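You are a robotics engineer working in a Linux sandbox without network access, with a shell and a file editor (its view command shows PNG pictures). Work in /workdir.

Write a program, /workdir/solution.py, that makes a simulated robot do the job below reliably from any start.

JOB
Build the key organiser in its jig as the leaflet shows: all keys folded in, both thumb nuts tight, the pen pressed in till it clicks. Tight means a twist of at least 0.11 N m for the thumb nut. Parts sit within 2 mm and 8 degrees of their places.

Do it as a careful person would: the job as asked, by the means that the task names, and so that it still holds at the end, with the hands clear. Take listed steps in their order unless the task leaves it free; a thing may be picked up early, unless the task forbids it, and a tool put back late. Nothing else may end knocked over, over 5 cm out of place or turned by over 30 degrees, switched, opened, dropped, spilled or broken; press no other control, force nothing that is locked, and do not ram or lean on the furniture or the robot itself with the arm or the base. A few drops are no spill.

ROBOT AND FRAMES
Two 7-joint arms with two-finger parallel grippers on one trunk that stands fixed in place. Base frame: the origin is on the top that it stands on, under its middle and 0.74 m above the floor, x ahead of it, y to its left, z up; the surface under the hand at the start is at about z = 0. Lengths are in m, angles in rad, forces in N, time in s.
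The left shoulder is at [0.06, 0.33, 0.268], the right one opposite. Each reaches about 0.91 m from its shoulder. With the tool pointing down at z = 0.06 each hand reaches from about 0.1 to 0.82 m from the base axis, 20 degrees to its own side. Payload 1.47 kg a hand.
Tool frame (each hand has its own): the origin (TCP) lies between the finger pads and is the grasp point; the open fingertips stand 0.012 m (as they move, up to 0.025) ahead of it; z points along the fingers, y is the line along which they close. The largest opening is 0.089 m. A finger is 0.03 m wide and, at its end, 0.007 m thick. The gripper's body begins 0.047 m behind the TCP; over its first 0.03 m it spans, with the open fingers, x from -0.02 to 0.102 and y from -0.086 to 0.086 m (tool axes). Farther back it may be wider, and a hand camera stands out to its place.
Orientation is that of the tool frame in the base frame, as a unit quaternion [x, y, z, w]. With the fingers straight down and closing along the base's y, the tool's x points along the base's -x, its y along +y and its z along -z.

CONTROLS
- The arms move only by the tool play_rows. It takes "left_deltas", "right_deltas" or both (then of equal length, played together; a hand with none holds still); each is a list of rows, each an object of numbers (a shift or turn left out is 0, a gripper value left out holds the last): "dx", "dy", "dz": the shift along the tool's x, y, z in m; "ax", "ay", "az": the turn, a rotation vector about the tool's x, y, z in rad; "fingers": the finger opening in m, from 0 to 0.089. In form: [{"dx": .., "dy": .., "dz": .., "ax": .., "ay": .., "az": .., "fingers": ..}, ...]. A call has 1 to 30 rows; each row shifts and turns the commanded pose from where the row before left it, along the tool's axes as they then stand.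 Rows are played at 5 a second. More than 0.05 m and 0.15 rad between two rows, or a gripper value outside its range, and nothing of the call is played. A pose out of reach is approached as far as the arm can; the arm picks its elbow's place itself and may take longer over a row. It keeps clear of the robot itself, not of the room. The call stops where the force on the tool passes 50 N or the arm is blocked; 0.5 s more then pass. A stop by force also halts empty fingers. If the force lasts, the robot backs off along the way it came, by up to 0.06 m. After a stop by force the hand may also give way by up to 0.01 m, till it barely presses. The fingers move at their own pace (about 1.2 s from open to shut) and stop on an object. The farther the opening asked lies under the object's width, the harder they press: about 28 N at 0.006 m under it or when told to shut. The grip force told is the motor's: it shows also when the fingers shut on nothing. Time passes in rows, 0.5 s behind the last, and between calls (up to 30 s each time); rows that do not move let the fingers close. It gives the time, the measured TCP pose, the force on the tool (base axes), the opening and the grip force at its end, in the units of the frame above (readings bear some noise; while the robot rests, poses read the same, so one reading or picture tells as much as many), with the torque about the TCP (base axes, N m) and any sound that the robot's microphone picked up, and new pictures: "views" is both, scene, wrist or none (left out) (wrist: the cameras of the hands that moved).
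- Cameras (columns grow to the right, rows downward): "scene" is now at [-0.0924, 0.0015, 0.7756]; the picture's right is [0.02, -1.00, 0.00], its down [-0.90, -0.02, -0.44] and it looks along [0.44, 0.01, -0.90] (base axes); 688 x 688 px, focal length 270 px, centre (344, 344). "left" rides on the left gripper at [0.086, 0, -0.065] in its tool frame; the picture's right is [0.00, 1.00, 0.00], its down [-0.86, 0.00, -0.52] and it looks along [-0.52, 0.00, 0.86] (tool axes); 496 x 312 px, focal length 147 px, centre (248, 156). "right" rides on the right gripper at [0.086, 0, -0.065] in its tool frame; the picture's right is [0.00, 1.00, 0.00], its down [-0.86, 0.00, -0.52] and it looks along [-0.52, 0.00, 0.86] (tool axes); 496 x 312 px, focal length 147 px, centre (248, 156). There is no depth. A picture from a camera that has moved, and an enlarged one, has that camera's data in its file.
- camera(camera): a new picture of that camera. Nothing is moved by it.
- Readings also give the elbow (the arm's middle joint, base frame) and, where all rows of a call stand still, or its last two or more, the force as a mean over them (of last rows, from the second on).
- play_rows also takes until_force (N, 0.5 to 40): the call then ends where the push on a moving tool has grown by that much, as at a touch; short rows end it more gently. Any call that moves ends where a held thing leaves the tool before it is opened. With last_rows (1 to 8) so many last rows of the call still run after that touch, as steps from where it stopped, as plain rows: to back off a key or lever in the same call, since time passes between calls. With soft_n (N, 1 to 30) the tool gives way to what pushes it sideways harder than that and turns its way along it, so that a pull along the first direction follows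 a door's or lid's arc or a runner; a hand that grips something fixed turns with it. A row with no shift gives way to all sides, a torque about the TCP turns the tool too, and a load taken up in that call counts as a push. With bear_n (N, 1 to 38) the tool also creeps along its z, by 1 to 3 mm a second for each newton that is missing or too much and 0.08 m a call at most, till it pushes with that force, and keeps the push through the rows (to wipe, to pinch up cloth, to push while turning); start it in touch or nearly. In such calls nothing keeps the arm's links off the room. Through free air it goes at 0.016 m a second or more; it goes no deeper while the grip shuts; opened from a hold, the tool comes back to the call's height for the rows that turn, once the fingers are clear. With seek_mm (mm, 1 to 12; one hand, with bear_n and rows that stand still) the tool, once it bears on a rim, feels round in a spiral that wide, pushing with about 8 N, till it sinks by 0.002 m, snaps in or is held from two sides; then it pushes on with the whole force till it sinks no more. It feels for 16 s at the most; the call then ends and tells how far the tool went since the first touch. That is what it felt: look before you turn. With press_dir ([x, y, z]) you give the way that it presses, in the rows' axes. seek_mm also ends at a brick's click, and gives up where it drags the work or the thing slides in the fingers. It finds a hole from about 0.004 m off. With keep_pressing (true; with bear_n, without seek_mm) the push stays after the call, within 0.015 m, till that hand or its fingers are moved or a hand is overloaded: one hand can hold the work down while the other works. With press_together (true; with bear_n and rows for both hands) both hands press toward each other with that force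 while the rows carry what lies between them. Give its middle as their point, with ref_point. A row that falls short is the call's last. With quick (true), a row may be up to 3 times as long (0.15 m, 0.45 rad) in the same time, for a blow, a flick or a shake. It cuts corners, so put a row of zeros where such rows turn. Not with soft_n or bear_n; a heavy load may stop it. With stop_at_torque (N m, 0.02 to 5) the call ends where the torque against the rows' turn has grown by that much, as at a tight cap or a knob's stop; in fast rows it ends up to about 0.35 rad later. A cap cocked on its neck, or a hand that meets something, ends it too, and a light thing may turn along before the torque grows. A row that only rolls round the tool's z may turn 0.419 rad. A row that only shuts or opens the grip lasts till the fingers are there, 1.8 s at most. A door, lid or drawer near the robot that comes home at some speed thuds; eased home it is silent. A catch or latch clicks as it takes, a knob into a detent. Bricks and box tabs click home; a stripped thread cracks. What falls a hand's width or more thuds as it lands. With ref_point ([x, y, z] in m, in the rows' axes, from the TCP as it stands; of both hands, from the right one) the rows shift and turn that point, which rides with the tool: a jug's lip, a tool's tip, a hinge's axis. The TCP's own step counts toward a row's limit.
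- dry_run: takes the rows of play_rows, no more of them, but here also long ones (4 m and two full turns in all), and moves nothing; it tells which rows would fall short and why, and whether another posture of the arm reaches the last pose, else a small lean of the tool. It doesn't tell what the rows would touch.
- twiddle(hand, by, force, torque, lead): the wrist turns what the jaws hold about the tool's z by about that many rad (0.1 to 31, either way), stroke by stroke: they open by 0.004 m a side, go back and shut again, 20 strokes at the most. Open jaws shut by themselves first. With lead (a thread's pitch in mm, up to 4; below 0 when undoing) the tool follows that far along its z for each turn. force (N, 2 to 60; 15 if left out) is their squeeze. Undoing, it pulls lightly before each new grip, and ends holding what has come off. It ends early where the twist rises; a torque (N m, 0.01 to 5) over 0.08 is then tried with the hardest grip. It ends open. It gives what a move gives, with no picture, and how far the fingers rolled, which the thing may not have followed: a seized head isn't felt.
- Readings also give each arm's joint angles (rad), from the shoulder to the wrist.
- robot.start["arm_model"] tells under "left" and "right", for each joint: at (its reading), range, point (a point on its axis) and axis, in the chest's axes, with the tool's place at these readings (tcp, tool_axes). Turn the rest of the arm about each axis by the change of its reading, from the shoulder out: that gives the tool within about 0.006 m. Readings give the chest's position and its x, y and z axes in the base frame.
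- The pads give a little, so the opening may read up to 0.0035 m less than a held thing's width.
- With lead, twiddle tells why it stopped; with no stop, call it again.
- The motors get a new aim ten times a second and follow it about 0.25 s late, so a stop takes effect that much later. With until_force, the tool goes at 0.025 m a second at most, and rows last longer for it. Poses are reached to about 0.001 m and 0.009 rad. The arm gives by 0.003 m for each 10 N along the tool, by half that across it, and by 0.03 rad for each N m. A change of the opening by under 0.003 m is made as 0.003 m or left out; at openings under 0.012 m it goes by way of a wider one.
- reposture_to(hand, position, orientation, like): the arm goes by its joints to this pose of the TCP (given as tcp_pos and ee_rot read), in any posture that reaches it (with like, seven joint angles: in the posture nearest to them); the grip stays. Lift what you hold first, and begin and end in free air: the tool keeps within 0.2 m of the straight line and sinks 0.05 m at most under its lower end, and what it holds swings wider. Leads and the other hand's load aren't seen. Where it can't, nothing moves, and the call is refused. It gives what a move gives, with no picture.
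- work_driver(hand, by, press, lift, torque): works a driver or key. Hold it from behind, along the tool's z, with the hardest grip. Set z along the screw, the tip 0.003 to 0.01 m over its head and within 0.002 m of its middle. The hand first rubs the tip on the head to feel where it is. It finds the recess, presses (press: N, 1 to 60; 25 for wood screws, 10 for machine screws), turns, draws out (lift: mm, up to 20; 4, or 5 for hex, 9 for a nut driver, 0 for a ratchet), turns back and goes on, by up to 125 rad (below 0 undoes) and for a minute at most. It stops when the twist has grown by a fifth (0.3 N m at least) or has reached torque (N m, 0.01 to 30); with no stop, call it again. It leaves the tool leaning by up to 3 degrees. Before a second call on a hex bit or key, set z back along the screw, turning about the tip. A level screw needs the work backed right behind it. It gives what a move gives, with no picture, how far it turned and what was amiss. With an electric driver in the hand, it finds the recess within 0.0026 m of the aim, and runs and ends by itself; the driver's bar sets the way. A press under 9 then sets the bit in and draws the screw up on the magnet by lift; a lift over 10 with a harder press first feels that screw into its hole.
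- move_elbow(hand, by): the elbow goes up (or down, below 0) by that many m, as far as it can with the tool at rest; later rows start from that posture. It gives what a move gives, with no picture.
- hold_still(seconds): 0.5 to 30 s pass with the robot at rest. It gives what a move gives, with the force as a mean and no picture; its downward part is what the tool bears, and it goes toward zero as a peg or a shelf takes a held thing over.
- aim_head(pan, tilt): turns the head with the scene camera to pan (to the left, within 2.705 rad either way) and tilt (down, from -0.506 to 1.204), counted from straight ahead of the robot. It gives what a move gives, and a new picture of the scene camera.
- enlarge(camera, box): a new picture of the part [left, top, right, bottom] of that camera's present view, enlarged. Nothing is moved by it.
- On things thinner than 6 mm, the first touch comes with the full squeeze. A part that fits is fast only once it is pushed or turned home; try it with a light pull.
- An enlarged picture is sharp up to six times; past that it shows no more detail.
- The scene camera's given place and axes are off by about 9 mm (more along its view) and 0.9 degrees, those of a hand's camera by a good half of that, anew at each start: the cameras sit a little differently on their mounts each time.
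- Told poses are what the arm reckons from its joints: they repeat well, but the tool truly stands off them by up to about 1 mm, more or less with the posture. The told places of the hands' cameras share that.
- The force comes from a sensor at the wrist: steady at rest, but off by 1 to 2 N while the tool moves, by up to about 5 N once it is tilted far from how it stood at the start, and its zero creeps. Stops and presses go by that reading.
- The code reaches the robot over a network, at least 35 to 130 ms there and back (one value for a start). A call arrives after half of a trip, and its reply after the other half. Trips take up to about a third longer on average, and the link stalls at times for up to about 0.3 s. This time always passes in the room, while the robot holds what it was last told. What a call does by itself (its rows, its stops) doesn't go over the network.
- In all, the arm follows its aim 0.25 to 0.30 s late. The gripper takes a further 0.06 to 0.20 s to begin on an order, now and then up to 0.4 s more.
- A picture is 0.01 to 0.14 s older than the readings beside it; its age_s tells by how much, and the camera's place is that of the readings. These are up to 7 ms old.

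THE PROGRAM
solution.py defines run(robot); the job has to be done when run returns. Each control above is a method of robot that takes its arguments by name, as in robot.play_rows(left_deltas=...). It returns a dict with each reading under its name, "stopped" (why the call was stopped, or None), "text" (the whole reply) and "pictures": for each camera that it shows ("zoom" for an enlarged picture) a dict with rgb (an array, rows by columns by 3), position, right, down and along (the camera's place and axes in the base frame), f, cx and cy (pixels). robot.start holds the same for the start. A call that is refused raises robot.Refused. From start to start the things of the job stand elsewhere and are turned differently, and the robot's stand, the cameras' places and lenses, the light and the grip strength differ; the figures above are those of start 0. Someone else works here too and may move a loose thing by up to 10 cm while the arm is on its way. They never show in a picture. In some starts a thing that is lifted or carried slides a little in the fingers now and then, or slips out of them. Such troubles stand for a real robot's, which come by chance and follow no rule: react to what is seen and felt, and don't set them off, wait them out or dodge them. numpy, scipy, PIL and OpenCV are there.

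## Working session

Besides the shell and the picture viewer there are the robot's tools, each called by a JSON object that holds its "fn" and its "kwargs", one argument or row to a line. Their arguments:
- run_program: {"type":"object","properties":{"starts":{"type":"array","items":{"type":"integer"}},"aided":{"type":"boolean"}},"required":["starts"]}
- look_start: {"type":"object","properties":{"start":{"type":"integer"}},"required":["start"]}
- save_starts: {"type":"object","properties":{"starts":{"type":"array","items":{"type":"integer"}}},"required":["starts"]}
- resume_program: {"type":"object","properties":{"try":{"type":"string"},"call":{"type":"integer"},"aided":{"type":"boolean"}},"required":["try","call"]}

Start 0 reads:
time_s: 0.0
left_tcp_pos: [0.3698, 0.2795, 0.3523]
left_ee_rot: [-0.001, 1.0, 0.0, 0.001]
left_ft_force: [0.0, 0.0, 0.0]
left_ft_torque: [0.0, 0.0, 0.0]
left_finger_gap: 0.0888
left_finger_force: 0.1
left_joint angles: [1.23, -0.808, -0.667, 2.162, -0.468, 1.656, -2.452]
left_elbow: [0.029, 0.514, 0.4999]
right_tcp_pos: [0.5103, -0.0331, 0.3241]
right_ee_rot: [0.0, 1.0, 0.0, 0.0]
right_ft_force: [0.0, 0.0, 0.0]
right_ft_torque: [0.0, 0.0, 0.0]
right_finger_gap: 0.0888
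right_finger_force: 0.1
right_joint angles: [0.134, 0.241, 0.527, 1.499, -0.122, 1.433, -2.477]
right_elbow: [0.169, -0.289, 0.542]
chest position: [0.0001, -0.0001, 0.268]
chest axes: [[1.0, 0.0, 0.0], [0.0, 1.0, 0.0], [0.0, 0.0, 1.0]]
head pan, tilt: [0.023, 1.115]
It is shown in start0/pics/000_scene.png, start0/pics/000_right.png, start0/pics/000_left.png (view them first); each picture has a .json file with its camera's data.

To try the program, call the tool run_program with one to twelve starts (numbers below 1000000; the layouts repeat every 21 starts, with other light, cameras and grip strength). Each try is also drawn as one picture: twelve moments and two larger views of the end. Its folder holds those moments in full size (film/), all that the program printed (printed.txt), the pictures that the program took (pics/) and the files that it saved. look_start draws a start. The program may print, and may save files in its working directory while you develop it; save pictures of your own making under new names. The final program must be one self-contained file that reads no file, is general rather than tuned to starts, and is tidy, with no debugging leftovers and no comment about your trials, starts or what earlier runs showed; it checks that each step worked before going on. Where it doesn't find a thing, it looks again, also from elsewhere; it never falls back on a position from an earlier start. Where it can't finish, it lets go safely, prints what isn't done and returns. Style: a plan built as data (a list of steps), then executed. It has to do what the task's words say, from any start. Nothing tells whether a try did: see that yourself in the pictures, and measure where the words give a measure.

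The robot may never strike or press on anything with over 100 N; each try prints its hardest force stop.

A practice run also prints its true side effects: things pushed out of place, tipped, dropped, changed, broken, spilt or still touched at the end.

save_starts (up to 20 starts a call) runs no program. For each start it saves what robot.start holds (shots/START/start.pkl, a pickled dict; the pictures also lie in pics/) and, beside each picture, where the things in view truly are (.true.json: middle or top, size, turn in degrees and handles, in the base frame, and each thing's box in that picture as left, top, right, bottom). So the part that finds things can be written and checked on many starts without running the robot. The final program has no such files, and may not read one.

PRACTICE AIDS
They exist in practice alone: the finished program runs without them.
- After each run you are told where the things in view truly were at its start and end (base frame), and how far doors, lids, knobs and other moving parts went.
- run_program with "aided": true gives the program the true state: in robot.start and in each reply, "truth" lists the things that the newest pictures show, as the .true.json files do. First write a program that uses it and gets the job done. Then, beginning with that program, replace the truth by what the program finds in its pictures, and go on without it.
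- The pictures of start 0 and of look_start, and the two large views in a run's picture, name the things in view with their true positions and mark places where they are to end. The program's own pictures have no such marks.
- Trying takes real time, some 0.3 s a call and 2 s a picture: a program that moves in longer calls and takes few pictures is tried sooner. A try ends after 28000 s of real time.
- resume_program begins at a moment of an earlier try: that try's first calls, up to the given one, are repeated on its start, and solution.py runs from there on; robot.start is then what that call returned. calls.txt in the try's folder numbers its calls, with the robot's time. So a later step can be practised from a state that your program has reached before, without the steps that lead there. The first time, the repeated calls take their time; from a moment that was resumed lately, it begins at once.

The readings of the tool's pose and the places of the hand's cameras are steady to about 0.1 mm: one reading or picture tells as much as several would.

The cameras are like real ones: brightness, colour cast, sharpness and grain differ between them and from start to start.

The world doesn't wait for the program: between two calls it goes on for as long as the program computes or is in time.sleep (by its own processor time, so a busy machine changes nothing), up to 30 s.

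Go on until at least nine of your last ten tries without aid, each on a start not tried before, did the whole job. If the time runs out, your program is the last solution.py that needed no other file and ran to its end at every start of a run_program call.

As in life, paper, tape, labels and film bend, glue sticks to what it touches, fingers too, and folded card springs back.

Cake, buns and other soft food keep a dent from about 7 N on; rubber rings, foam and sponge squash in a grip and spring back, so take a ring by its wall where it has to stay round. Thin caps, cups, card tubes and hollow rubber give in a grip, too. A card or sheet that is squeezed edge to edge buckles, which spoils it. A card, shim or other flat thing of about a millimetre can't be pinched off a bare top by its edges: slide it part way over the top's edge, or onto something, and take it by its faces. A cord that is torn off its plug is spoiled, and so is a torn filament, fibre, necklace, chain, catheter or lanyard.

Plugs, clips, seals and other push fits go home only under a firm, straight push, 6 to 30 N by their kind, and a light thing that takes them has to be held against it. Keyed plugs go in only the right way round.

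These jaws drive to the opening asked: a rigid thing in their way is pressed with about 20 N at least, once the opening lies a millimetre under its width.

```bash
cd /workdir; ls -laR . | head -50; cat start0/pics/*.json; nproc; free -g; python3 -c "import cv2, scipy, numpy; print(cv2.__version__, scipy.__version__, numpy.__version__)"
```

```text
.:
total 16
drwxr-xr-x  4 agent agent 4096 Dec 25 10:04 .
drwxr-xr-x 22 root  root  4096 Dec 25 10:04 ..
drwxr-xr-x  2 agent agent 4096 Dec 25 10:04 pics
drwxr-xr-x  3 agent agent 4096 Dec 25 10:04 start0

./pics:
total 8
drwxr-xr-x 2 agent agent 4096 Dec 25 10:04 .
drwxr-xr-x 4 agent agent 4096 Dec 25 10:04 ..

./start0:
total 12
drwxr-xr-x 3 agent agent 4096 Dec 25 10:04 .
drwxr-xr-x 4 agent agent 4096 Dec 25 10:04 ..
drwxr-xr-x 2 agent agent 4096 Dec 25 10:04 pics

./start0/pics:
total 1184
drwxr-xr-x 2 agent agent   4096 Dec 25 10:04 .
drwxr-xr-x 3 agent agent   4096 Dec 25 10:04 ..
-rw-r--r-- 1 agent agent    194 Jan  1  1970 000_left.json
-rw-r--r-- 1 agent agent 275182 Jan  1  1970 000_left.png
-rw-r--r-- 1 agent agent    196 Jan  1  1970 000_right.json
-rw-r--r-- 1 agent agent 257868 Jan  1  1970 000_right.png
-rw-r--r-- 1 agent agent    199 Jan  1  1970 000_scene.json
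-rw-r--r-- 1 agent agent 653903 Jan  1  1970 000_scene.png
{"position": [0.2829, 0.2791, 0.417], "right": [-0.0004, 1.0, 0.0006], "down": [0.8536, 0.0001, 0.5208], "along": [0.5208, 0.0007, -0.8536], "f": 147.1, "cx": 248.0, "cy": 156.0, "age_s": 0.056}{"position": [0.4241, -0.0326, 0.3893], "right": [0.0002, 1.0, 0.0006], "down": [0.8547, -0.0005, 0.5192], "along": [0.5192, 0.0003, -0.8547], "f": 147.1, "cx": 248.0, "cy": 156.0, "age_s": 0.033}{"position": [-0.0924, 0.0015, 0.7756], "right": [0.0225, -0.9997, 0.0], "down": [-0.8982, -0.0202, -0.4392], "along": [0.4391, 0.0099, -0.8984], "f": 270.5, "cx": 344.0, "cy": 344.0, "age_s": 0.049}2
               total        used        free      shared  buff/cache   available
Mem:               3           0           3           0           0           3
Swap:              0           0           0
4.12.0 1.16.1 2.3.5
```

View /workdir/start0/pics/000_scene.png

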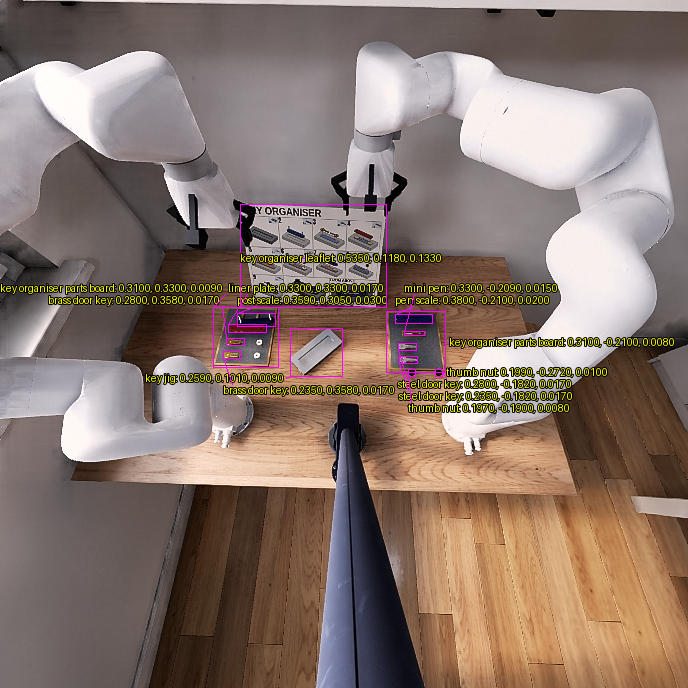

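View /workdir/start0/pics/000_right.png

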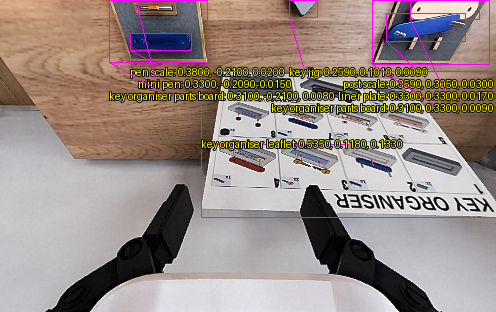

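View /workdir/start0/pics/000_left.png

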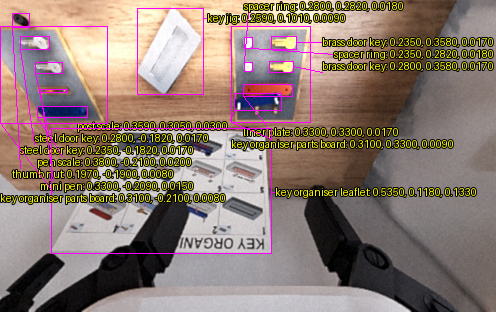

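{"fn": "save_starts", "kwargs": {
  "starts": [0,1,2,3,4,5,6,7,8,9,10,11,12,13,14,15,16,17,18,19]
}}

```text
shots/0: start.pkl, pics/000_scene.true.json, pics/000_right.true.json, pics/000_left.true.json
shots/1: start.pkl, pics/000_scene.true.json, pics/000_right.true.json, pics/000_left.true.json
shots/2: start.pkl, pics/000_scene.true.json, pics/000_right.true.json, pics/000_left.true.json
shots/3: start.pkl, pics/000_scene.true.json, pics/000_right.true.json, pics/000_left.true.json
shots/4: start.pkl, pics/000_scene.true.json, pics/000_right.true.json, pics/000_left.true.json
shots/5: start.pkl, pics/000_scene.true.json, pics/000_right.true.json, pics/000_left.true.json
shots/6: start.pkl, pics/000_scene.true.json, pics/000_right.true.json, pics/000_left.true.json
shots/7: start.pkl, pics/000_scene.true.json, pics/000_right.true.json, pics/000_left.true.json
shots/8: start.pkl, pics/000_scene.true.json, pics/000_right.true.json, pics/000_left.true.json
shots/9: start.pkl, pics/000_scene.true.json, pics/000_right.true.json, pics/000_left.true.json
shots/10: start.pkl, pics/000_scene.true.json, pics/000_right.true.json, pics/000_left.true.json
shots/11: start.pkl, pics/000_scene.true.json, pics/000_right.true.json, pics/000_left.true.json
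shots/12: start.pkl, pics/000_scene.true.json, pics/000_right.true.json, pics/000_left.true.json
shots/13: start.pkl, pics/000_scene.true.json, pics/000_right.true.json, pics/000_left.true.json
shots/14: start.pkl, pics/000_scene.true.json, pics/000_right.true.json, pics/000_left.true.json
shots/15: start.pkl, pics/000_scene.true.json, pics/000_right.true.json, pics/000_left.true.json
shots/16: start.pkl, pics/000_scene.true.json, pics/000_right.true.json, pics/000_left.true.json
shots/17: start.pkl, pics/000_scene.true.json, pics/000_right.true.json, pics/000_left.true.json
shots/18: start.pkl, pics/000_scene.true.json, pics/000_right.true.json, pics/000_left.true.json
shots/19: start.pkl, pics/000_scene.true.json, pics/000_right.true.json, pics/000_left.true.json
```

```bash
cd /workdir; ls -R shots | head -40; cat shots/0/pics/*scene*.true.json
```

```text
shots:
0
1
10
11
12
13
14
15
16
17
18
19
2
3
4
5
6
7
8
9

shots/0:
pics
start.pkl

shots/0/pics:
000_left.json
000_left.png
000_left.true.json
000_right.json
000_right.png
000_right.true.json
000_scene.json
000_scene.png
000_scene.true.json

shots/1:
pics
start.pkl
{"time_s": 0.0, "things": [{"name": "key jig", "centre": [0.259, 0.101, 0.009], "size": [0.16, 0.072, 0.018], "yaw": -45.0, "tilt": 0, "foot_top_z": [0.0, 0.018], "box": [290, 328, 342, 376]}, {"name": "post scale", "centre": [0.359, 0.305, 0.03], "size": [0.12, 0.026, 0.032], "yaw": -81.0, "tilt": 18, "foot_top_z": [0.007, 0.052], "box": [237, 313, 275, 326]}, {"name": "brass door key", "centre": [0.28, 0.358, 0.017], "size": [0.054, 0.022, 0.002], "yaw": -90.0, "tilt": 0, "foot_top_z": [0.016, 0.018], "box": [226, 338, 244, 345]}, {"name": "brass door key", "centre": [0.235, 0.358, 0.017], "size": [0.054, 0.022, 0.002], "yaw": -90.0, "tilt": 0, "foot_top_z":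 [0.016, 0.018], "box": [223, 351, 241, 358]}, {"name": "steel door key", "centre": [0.28, -0.182, 0.017], "size": [0.054, 0.022, 0.002], "yaw": -90.0, "tilt": 0, "foot_top_z": [0.016, 0.018], "box": [398, 343, 416, 350]}, {"name": "steel door key", "centre": [0.235, -0.182, 0.017], "size": [0.054, 0.022, 0.002], "yaw": -90.0, "tilt": 0, "foot_top_z": [0.016, 0.018], "box": [399, 356, 417, 363]}, {"name": "liner plate", "centre": [0.33, 0.33, 0.017], "size": [0.12, 0.026, 0.002], "yaw": -90.0, "tilt": 0, "foot_top_z": [0.016, 0.018], "box": [228, 324, 266, 332]}, {"name": "spacer ring", "centre": [0.28, 0.282, 0.018], "size": [0.018, 0.018, 0.003], "yaw": -90.0, "tilt": 0, "foot_top_z": [0.016, 0.019]}, {"name": "spacer ring", "centre": [0.235, 0.282, 0.018], "size": [0.018, 0.018, 0.003], "yaw": -90.0, "tilt": 0, "foot_top_z": [0.016, 0.019]}, {"name": "pen scale", "centre": [0.38, -0.21, 0.02], "size": [0.12, 0.026, 0.008], "yaw": -90.0, "tilt": 0, "foot_top_z": [0.016, 0.024], "box": [395, 314, 432, 323]}, {"name": "thumb nut", "centre": [0.197, -0.19, 0.008], "size": [0.02, 0.02, 0.012], "yaw": -164.0, "tilt": 21, "foot_top_z": [-0.002, 0.018], "box": [408, 369, 415, 376]}, {"name": "thumb nut", "centre": [0.199, -0.272, 0.01], "size": [0.02, 0.02, 0.012], "yaw": 180.0, "tilt": 52, "foot_top_z": [-0.002, 0.021], "box": [435, 369, 442, 376]}, {"name": "mini pen", "centre": [0.33, -0.209, 0.015], "size": [0.062, 0.006, 0.013], "yaw": -90.0, "tilt": 0, "foot_top_z": [0.008, 0.021], "box": [404, 331, 424, 335]}, {"name": "key organiser leaflet", "centre": [0.535, 0.118, 0.133], "size": [0.42, 0.193, 0.265], "yaw": -92.0, "tilt": 0, "foot_top_z": [0.0, 0.265], "box": [240, 204, 386, 307]}, {"name": "key organiser parts board", "centre": [0.31, 0.33, 0.009], "size": [0.17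, 0.21, 0.019], "yaw": -90.0, "tilt": 0, "foot_top_z": [0.0, 0.019], "box": [213, 307, 278, 367]}, {"name": "key organiser parts board", "centre": [0.31, -0.21, 0.008], "size": [0.17, 0.21, 0.016], "yaw": -90.0, "tilt": 0, "foot_top_z": [0.0, 0.016], "box": [386, 311, 445, 372]}]}
```

```bash
cd /workdir; cat > show_truth.py <<'E'
import json,glob,sys
for s in map(int,sys.argv[1:]):
    print('---',s)
    seen=set()
    for f in sorted(glob.glob(f'shots/{s}/pics/*.true.json')):
        for t in json.load(open(f))['things']:
            k=(t['name'],tuple(t['centre']))
            if k in seen: continue
            seen.add(k)
            print(f"{t['name']:28s}",t['centre'],t['size'],t['yaw'],t['tilt'],t['foot_top_z'],{a:b for a,b in t.items() if a not in('name','centre','size','yaw','tilt','foot_top_z','box')})
E
python3 show_truth.py 1 2 3 4 5 6
python3 -c "
import pickle
d=pickle.load(open('shots/0/start.pkl','rb'))
for k,v in d.items():
    if k!='pictures': print(k,repr(v))
print({k:{a:(b if a!='rgb' else b.shape) for a,b in v.items()} for k,v in d['pictures'].items()})
"
```

```text
--- 1
key jig                      [0.39, -0.212, 0.009] [0.16, 0.072, 0.018] -97.0 0 [0.0, 0.018] {}
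post scale                   [0.354, 0.142, 0.023] [0.12, 0.026, 0.032] 146.0 13 [-0.001, 0.047] {}
brass door key               [0.325, 0.081, 0.017] [0.054, 0.022, 0.002] -101.0 0 [0.016, 0.018] {}
brass door key               [0.28, 0.09, 0.017] [0.054, 0.022, 0.002] -101.0 0 [0.016, 0.018] {}
steel door key               [0.32, -0.423, 0.017] [0.054, 0.022, 0.002] -88.0 0 [0.016, 0.018] {}
steel door key               [0.275, -0.424, 0.017] [0.054, 0.022, 0.002] -88.0 0 [0.016, 0.018] {}
liner plate                  [0.368, 0.044, 0.017] [0.12, 0.026, 0.002] -101.0 0 [0.016, 0.018] {}
spacer ring                  [0.31, 0.007, 0.018] [0.018, 0.018, 0.003] -101.0 0 [0.016, 0.019] {}
spacer ring                  [0.266, 0.015, 0.018] [0.018, 0.018, 0.003] -101.0 0 [0.016, 0.019] {}
pen scale                    [0.42, -0.448, 0.02] [0.12, 0.026, 0.008] -88.0 0 [0.016, 0.024] {}
thumb nut                    [0.254, -0.372, 0.014] [0.02, 0.02, 0.012] -93.0 0 [0.008, 0.02] {}
mini pen                     [0.254, -0.555, 0.003] [0.062, 0.006, 0.013] 0.0 90 [0.0, 0.006] {}
key organiser leaflet        [0.586, -0.209, 0.133] [0.42, 0.193, 0.265] -91.0 0 [0.0, 0.265] {}
key organiser parts board    [0.349, 0.048, 0.009] [0.17, 0.21, 0.019] -101.0 0 [0.0, 0.019] {}
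--- 2
key jig                      [0.235, 0.142, 0.009] [0.16, 0.072, 0.018] -55.0 0 [0.0, 0.018] {}
post scale                   [0.257, 0.342, 0.028] [0.12, 0.026, 0.032] 91.0 33 [0.007, 0.049] {}
brass door key               [0.267, 0.379, 0.014] [0.054, 0.022, 0.002] -97.0 34 [0.004, 0.024] {}
brass door key               [0.233, 0.38, 0.017] [0.054, 0.022, 0.002] -89.0 0 [0.016, 0.018] {}
steel door key               [0.282, -0.199, 0.017] [0.054, 0.022, 0.002] -90.0 0 [0.016, 0.018] {}
steel door key               [0.237, -0.199, 0.017] [0.054, 0.022, 0.002] -90.0 0 [0.016, 0.018] {}
liner plate                  [0.328, 0.353, 0.017] [0.12, 0.026, 0.002] -89.0 0 [0.016, 0.018] {}
spacer ring                  [0.235, 0.304, 0.018] [0.018, 0.018, 0.003] -89.0 0 [0.016, 0.019] {}
pen scale                    [0.382, -0.226, 0.02] [0.12, 0.026, 0.008] -90.0 0 [0.016, 0.024] {}
thumb nut                    [0.198, -0.219, 0.008] [0.02, 0.02, 0.012] 70.0 19 [-0.002, 0.018] {}
thumb nut                    [0.389, -0.133, 0.008] [0.02, 0.02, 0.012] -100.0 21 [-0.002, 0.018] {}
mini pen                     [0.295, -0.277, 0.011] [0.062, 0.006, 0.013] -111.0 90 [0.008, 0.014] {}
key organiser leaflet        [0.537, 0.062, 0.133] [0.42, 0.193, 0.265] -89.0 0 [0.0, 0.265] {}
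key organiser parts board    [0.309, 0.353, 0.009] [0.17, 0.21, 0.019] -89.0 0 [0.0, 0.019] {}
key organiser parts board    [0.312, -0.226, 0.008] [0.17, 0.21, 0.016] -90.0 0 [0.0, 0.016] {}
--- 3
key jig                      [0.264, -0.204, 0.009] [0.16, 0.072, 0.018] -34.0 0 [0.0, 0.018] {}
post scale                   [0.306, 0.113, 0.028] [0.12, 0.026, 0.032] -88.0 26 [0.008, 0.048] {}
brass door key               [0.282, 0.158, 0.019] [0.054, 0.022, 0.002] -91.0 27 [0.013, 0.026] {}
brass door key               [0.235, 0.158, 0.017] [0.054, 0.022, 0.002] -90.0 0 [0.016, 0.018] {}
steel door key               [0.28, -0.382, 0.017] [0.054, 0.022, 0.002] -90.0 0 [0.016, 0.018] {}
steel door key               [0.235, -0.382, 0.017] [0.054, 0.022, 0.002] -90.0 0 [0.016, 0.018] {}
liner plate                  [0.33, 0.13, 0.017] [0.12, 0.026, 0.002] -90.0 0 [0.016, 0.018] {}
pen scale                    [0.38, -0.41, 0.02] [0.12, 0.026, 0.008] -90.0 0 [0.016, 0.024] {}
thumb nut                    [0.244, -0.452, 0.014] [0.02, 0.02, 0.012] 100.0 0 [0.008, 0.02] {}
thumb nut                    [0.272, -0.513, 0.01] [0.02, 0.02, 0.012] -8.0 90 [-0.003, 0.022] {}
mini pen                     [0.33, -0.409, 0.015] [0.062, 0.006, 0.013] -90.0 0 [0.008, 0.021] {}
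key organiser leaflet        [0.538, -0.084, 0.133] [0.42, 0.193, 0.265] -87.0 0 [0.0, 0.265] {}
key organiser parts board    [0.31, 0.13, 0.009] [0.17, 0.21, 0.019] -90.0 0 [0.0, 0.019] {}
--- 4
key jig                      [0.283, 0.108, 0.009] [0.16, 0.072, 0.018] -19.0 0 [0.0, 0.018] {}
post scale                   [0.416, 0.357, 0.027] [0.12, 0.026, 0.032] 178.0 11 [0.0, 0.055] {}
brass door key               [0.28, 0.358, 0.017] [0.054, 0.022, 0.002] -90.0 0 [0.016, 0.018] {}
brass door key               [0.235, 0.358, 0.017] [0.054, 0.022, 0.002] -90.0 0 [0.016, 0.018] {}
steel door key               [0.28, -0.182, 0.017] [0.054, 0.022, 0.002] -90.0 0 [0.016, 0.018] {}
steel door key               [0.235, -0.182, 0.017] [0.054, 0.022, 0.002] -90.0 0 [0.016, 0.018] {}
liner plate                  [0.33, 0.33, 0.017] [0.12, 0.026, 0.002] -90.0 0 [0.016, 0.018] {}
spacer ring                  [0.28, 0.282, 0.018] [0.018, 0.018, 0.003] -90.0 0 [0.016, 0.019] {}
spacer ring                  [0.235, 0.282, 0.018] [0.018, 0.018, 0.003] -90.0 0 [0.016, 0.019] {}
pen scale                    [0.38, -0.21, 0.02] [0.12, 0.026, 0.008] -90.0 0 [0.016, 0.024] {}
thumb nut                    [0.267, -0.294, 0.014] [0.02, 0.02, 0.012] -37.0 0 [0.008, 0.02] {}
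thumb nut                    [0.197, -0.24, 0.008] [0.02, 0.02, 0.012] -16.0 21 [-0.002, 0.018] {}
mini pen                     [0.425, -0.22, 0.003] [0.062, 0.006, 0.013] 85.0 90 [0.0, 0.006] {}
key organiser leaflet        [0.541, 0.088, 0.133] [0.42, 0.193, 0.265] -91.0 0 [0.0, 0.265] {}
key organiser parts board    [0.31, -0.21, 0.008] [0.17, 0.21, 0.016] -90.0 0 [0.0, 0.016] {}
key organiser parts board    [0.31, 0.33, 0.009] [0.17, 0.21, 0.019] -90.0 0 [0.0, 0.019] {}
--- 5
key jig                      [0.198, -0.065, 0.009] [0.16, 0.072, 0.018] -56.0 0 [0.0, 0.018] {}
post scale                   [0.15, 0.149, 0.023] [0.12, 0.026, 0.032] 77.0 21 [-0.001, 0.048] {}
brass door key               [0.23, 0.208, 0.017] [0.054, 0.022, 0.002] -90.0 0 [0.016, 0.018] {}
brass door key               [0.185, 0.208, 0.017] [0.054, 0.022, 0.002] -90.0 0 [0.016, 0.018] {}
steel door key               [0.23, -0.332, 0.017] [0.054, 0.022, 0.002] -90.0 0 [0.016, 0.018] {}
steel door key               [0.185, -0.332, 0.017] [0.054, 0.022, 0.002] -90.0 0 [0.016, 0.018] {}
liner plate                  [0.28, 0.18, 0.017] [0.12, 0.026, 0.002] -90.0 0 [0.016, 0.018] {}
spacer ring                  [0.23, 0.132, 0.018] [0.018, 0.018, 0.003] -90.0 0 [0.016, 0.019] {}
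spacer ring                  [0.179, 0.135, 0.016] [0.018, 0.018, 0.003] -98.0 48 [0.005, 0.026] {}
pen scale                    [0.33, -0.36, 0.02] [0.12, 0.026, 0.008] -90.0 0 [0.016, 0.024] {}
thumb nut                    [0.146, -0.382, 0.008] [0.02, 0.02, 0.012] -129.0 23 [-0.003, 0.019] {}
thumb nut                    [0.26, -0.438, 0.014] [0.02, 0.02, 0.012] -117.0 0 [0.008, 0.02] {}
mini pen                     [0.28, -0.359, 0.015] [0.062, 0.006, 0.013] -90.0 0 [0.008, 0.021] {}
key organiser leaflet        [0.51, -0.037, 0.133] [0.42, 0.193, 0.265] -88.0 0 [0.0, 0.265] {}
key organiser parts board    [0.26, 0.18, 0.009] [0.17, 0.21, 0.019] -90.0 0 [0.0, 0.019] {}
key organiser parts board    [0.26, -0.36, 0.008] [0.17, 0.21, 0.016] -90.0 0 [0.0, 0.016] {}
--- 6
key jig                      [0.171, -0.062, 0.009] [0.16, 0.072, 0.018] -43.0 0 [0.0, 0.018] {}
post scale                   [0.179, 0.271, 0.026] [0.12, 0.026, 0.032] 58.0 19 [-0.002, 0.053] {}
brass door key               [0.227, 0.207, 0.017] [0.054, 0.022, 0.002] -91.0 0 [0.016, 0.018] {}
brass door key               [0.182, 0.207, 0.017] [0.054, 0.022, 0.002] -91.0 0 [0.016, 0.018] {}
steel door key               [0.209, -0.298, 0.017] [0.054, 0.022, 0.002] -99.0 0 [0.016, 0.018] {}
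steel door key               [0.165, -0.292, 0.017] [0.054, 0.022, 0.002] -99.0 0 [0.016, 0.018] {}
liner plate                  [0.276, 0.178, 0.017] [0.12, 0.026, 0.002] -91.0 0 [0.016, 0.018] {}
spacer ring                  [0.226, 0.131, 0.018] [0.018, 0.018, 0.003] -91.0 0 [0.016, 0.019] {}
spacer ring                  [0.181, 0.131, 0.018] [0.018, 0.018, 0.003] -91.0 0 [0.016, 0.019] {}
pen scale                    [0.304, -0.341, 0.02] [0.12, 0.026, 0.008] -99.0 0 [0.016, 0.024] {}
thumb nut                    [0.367, -0.45, 0.006] [0.02, 0.02, 0.012] -48.0 0 [0.0, 0.012] {}
mini pen                     [0.229, -0.372, 0.011] [0.062, 0.006, 0.013] -98.0 90 [0.008, 0.014] {}
key organiser leaflet        [0.493, -0.11, 0.133] [0.42, 0.193, 0.265] -88.0 0 [0.0, 0.265] {}
key organiser parts board    [0.256, 0.178, 0.009] [0.17, 0.21, 0.019] -91.0 0 [0.0, 0.019] {}
key organiser parts board    [0.235, -0.33, 0.008] [0.17, 0.21, 0.016] -99.0 0 [0.0, 0.016] {}
stopped None
text 'time_s: 0.0\nleft_tcp_pos: [0.3698, 0.2795, 0.3523]\nleft_ee_rot: [-0.001, 1.0, 0.0, 0.001]\nleft_ft_force: [0.0, 0.0, 0.0]\nleft_ft_torque: [0.0, 0.0, 0.0]\nleft_finger_gap: 0.0888\nleft_finger_force: 0.1\nleft_joint angles: [1.23, -0.808, -0.667, 2.162, -0.468, 1.656, -2.452]\nleft_elbow: [0.029, 0.514, 0.4999]\nright_tcp_pos: [0.5103, -0.0331, 0.3241]\nright_ee_rot: [0.0, 1.0, 0.0, 0.0]\nright_ft_force: [0.0, 0.0, 0.0]\nright_ft_torque: [0.0, 0.0, 0.0]\nright_finger_gap: 0.0888\nright_finger_force: 0.1\nright_joint angles: [0.134, 0.241, 0.527, 1.499, -0.122, 1.433, -2.477]\nright_elbow: [0.169, -0.289, 0.542]\nchest position: [0.0001, -0.0001, 0.268]\nchest axes: [[1.0, 0.0, 0.0], [0.0, 1.0, 0.0], [0.0, 0.0, 1.0]]\nhead pan, tilt: [0.023, 1.115]'
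time_s 0.0
left_tcp_pos [0.3698, 0.2795, 0.3523]
left_ee_rot [-0.001, 1.0, 0.0, 0.001]
left_ft_force [0.0, 0.0, 0.0]
left_ft_torque [0.0, 0.0, 0.0]
left_finger_gap 0.0888
left_finger_force 0.1
left_joint angles [1.23, -0.808, -0.667, 2.162, -0.468, 1.656, -2.452]
left_elbow [0.029, 0.514, 0.4999]
right_tcp_pos [0.5103, -0.0331, 0.3241]
right_ee_rot [0.0, 1.0, 0.0, 0.0]
right_ft_force [0.0, 0.0, 0.0]
right_ft_torque [0.0, 0.0, 0.0]
right_finger_gap 0.0888
right_finger_force 0.1
right_joint angles [0.134, 0.241, 0.527, 1.499, -0.122, 1.433, -2.477]
right_elbow [0.169, -0.289, 0.542]
chest position [0.0001, -0.0001, 0.268]
chest axes [[1.0, 0.0, 0.0], [0.0, 1.0, 0.0], [0.0, 0.0, 1.0]]
head pan, tilt [0.023, 1.115]
arm_model {'left': {'at': [1.23028, -0.80844, -0.66689, 2.16211, -0.46775, 1.65632, -2.45219], 'range': [[-3.05433, 3.05433], [-2.02458, 2.05949], [-3.05433, 3.05433], [-0.05236, 3.15905], [-3.05433, 3.05433], [-1.65806, 3.10669], [-3.05433, 3.05433]], 'point': [[0.06, 0.33, 0.0], [0.06, 0.33, 0.0], [-0.0108, 0.5298, 0.2024], [0.0294, 0.5137, 0.2322], [0.3103, 0.3276, 0.3309], [0.3103, 0.3276, 0.3309], [0.3692, 0.2794, 0.2341]], 'axis': [[0.0, 0.0, -1.0], [0.9426, 0.3339, 0.0], [0.2415, -0.6817, -0.6906], [0.598, 0.665, -0.4474], [-0.7691, 0.6331, -0.0869], [0.6354, 0.7722, 0.0021], [-0.0025, -0.0006, 1.0]], 'slides': [False, False, False, False, False, False, False], 'tcp': [0.3696, 0.2794, 0.0843], 'tool_axes': [[-1.0, -0.0009, -0.0025], [-0.0009, 1.0, 0.0006], [0.0025, 0.0006, -1.0]]}, 'right': {'at': [0.13387, 0.24103, 0.52744, 1.49994, -0.12147, 1.43239, -2.47662], 'range': [[-3.05433, 3.05433], [-2.02458, 2.05949], [-3.05433, 3.05433], [-0.05236, 3.15905], [-3.05433, 3.05433], [-1.65806, 3.10669], [-3.05433, 3.05433]], 'point': [[0.06, -0.33, 0.0], [0.06, -0.33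, 0.0], [0.1293, -0.3207, 0.2846], [0.1695, -0.2886, 0.2737], [0.4505, -0.08, 0.303], [0.4505, -0.08, 0.303], [0.5103, -0.0331, 0.2061]], 'axis': [[0.0, 0.0, 1.0], [-0.1334, 0.9911, 0.0], [0.2366, 0.0319, 0.9711], [-0.5997, 0.7912, 0.1202], [0.7793, 0.6115, -0.1371], [-0.6173, 0.7867, 0.0002], [0.0006, 0.0007, -1.0]], 'slides': [False, False, False, False, False, False, False], 'tcp': [0.5104, -0.033, 0.0563], 'tool_axes': [[-1.0, -0.0003, -0.0006], [-0.0003, 1.0, 0.0007], [0.0006, 0.0007, -1.0]]}}
{'scene': {'position': array([-0.0924,  0.0015,  0.7756]), 'right': array([ 0.0225, -0.9997,  0.    ]), 'down': array([-0.8982, -0.0202, -0.4392]), 'along': array([ 0.4391,  0.0099, -0.8984]), 'f': 270.5, 'cx': 344.0, 'cy': 344.0, 'age_s': 0.049, 'rgb': (688, 688, 3)}, 'right': {'position': array([ 0.4241, -0.0326,  0.3893]), 'right': array([2.e-04, 1.e+00, 6.e-04]), 'down': array([ 8.547e-01, -5.000e-04,  5.192e-01]), 'along': array([ 5.192e-01,  3.000e-04, -8.547e-01]), 'f': 147.1, 'cx': 248.0, 'cy': 156.0, 'age_s': 0.033, 'rgb': (312, 496, 3)}, 'left': {'position': array([0.2829, 0.2791, 0.417 ]), 'right': array([-4.e-04,  1.e+00,  6.e-04]), 'down': array([8.536e-01, 1.000e-04, 5.208e-01]), 'along': array([ 5.208e-01,  7.000e-04, -8.536e-01]), 'f': 147.1, 'cx': 248.0, 'cy': 156.0, 'age_s': 0.056, 'rgb': (312, 496, 3)}}
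```

```bash
cd /workdir; python3 -c "
from PIL import Image
ims=[Image.open(f'shots/{s}/pics/000_scene.png').crop((140,130,560,470)) for s in range(20)]
W,H=420,340
m=Image.new('RGB',(W*5,H*4))
for i,im in enumerate(ims): m.paste(im,((i%5)*W,(i//5)*H))
m.save('pics/m.png')"
```

```text
(no output)
```

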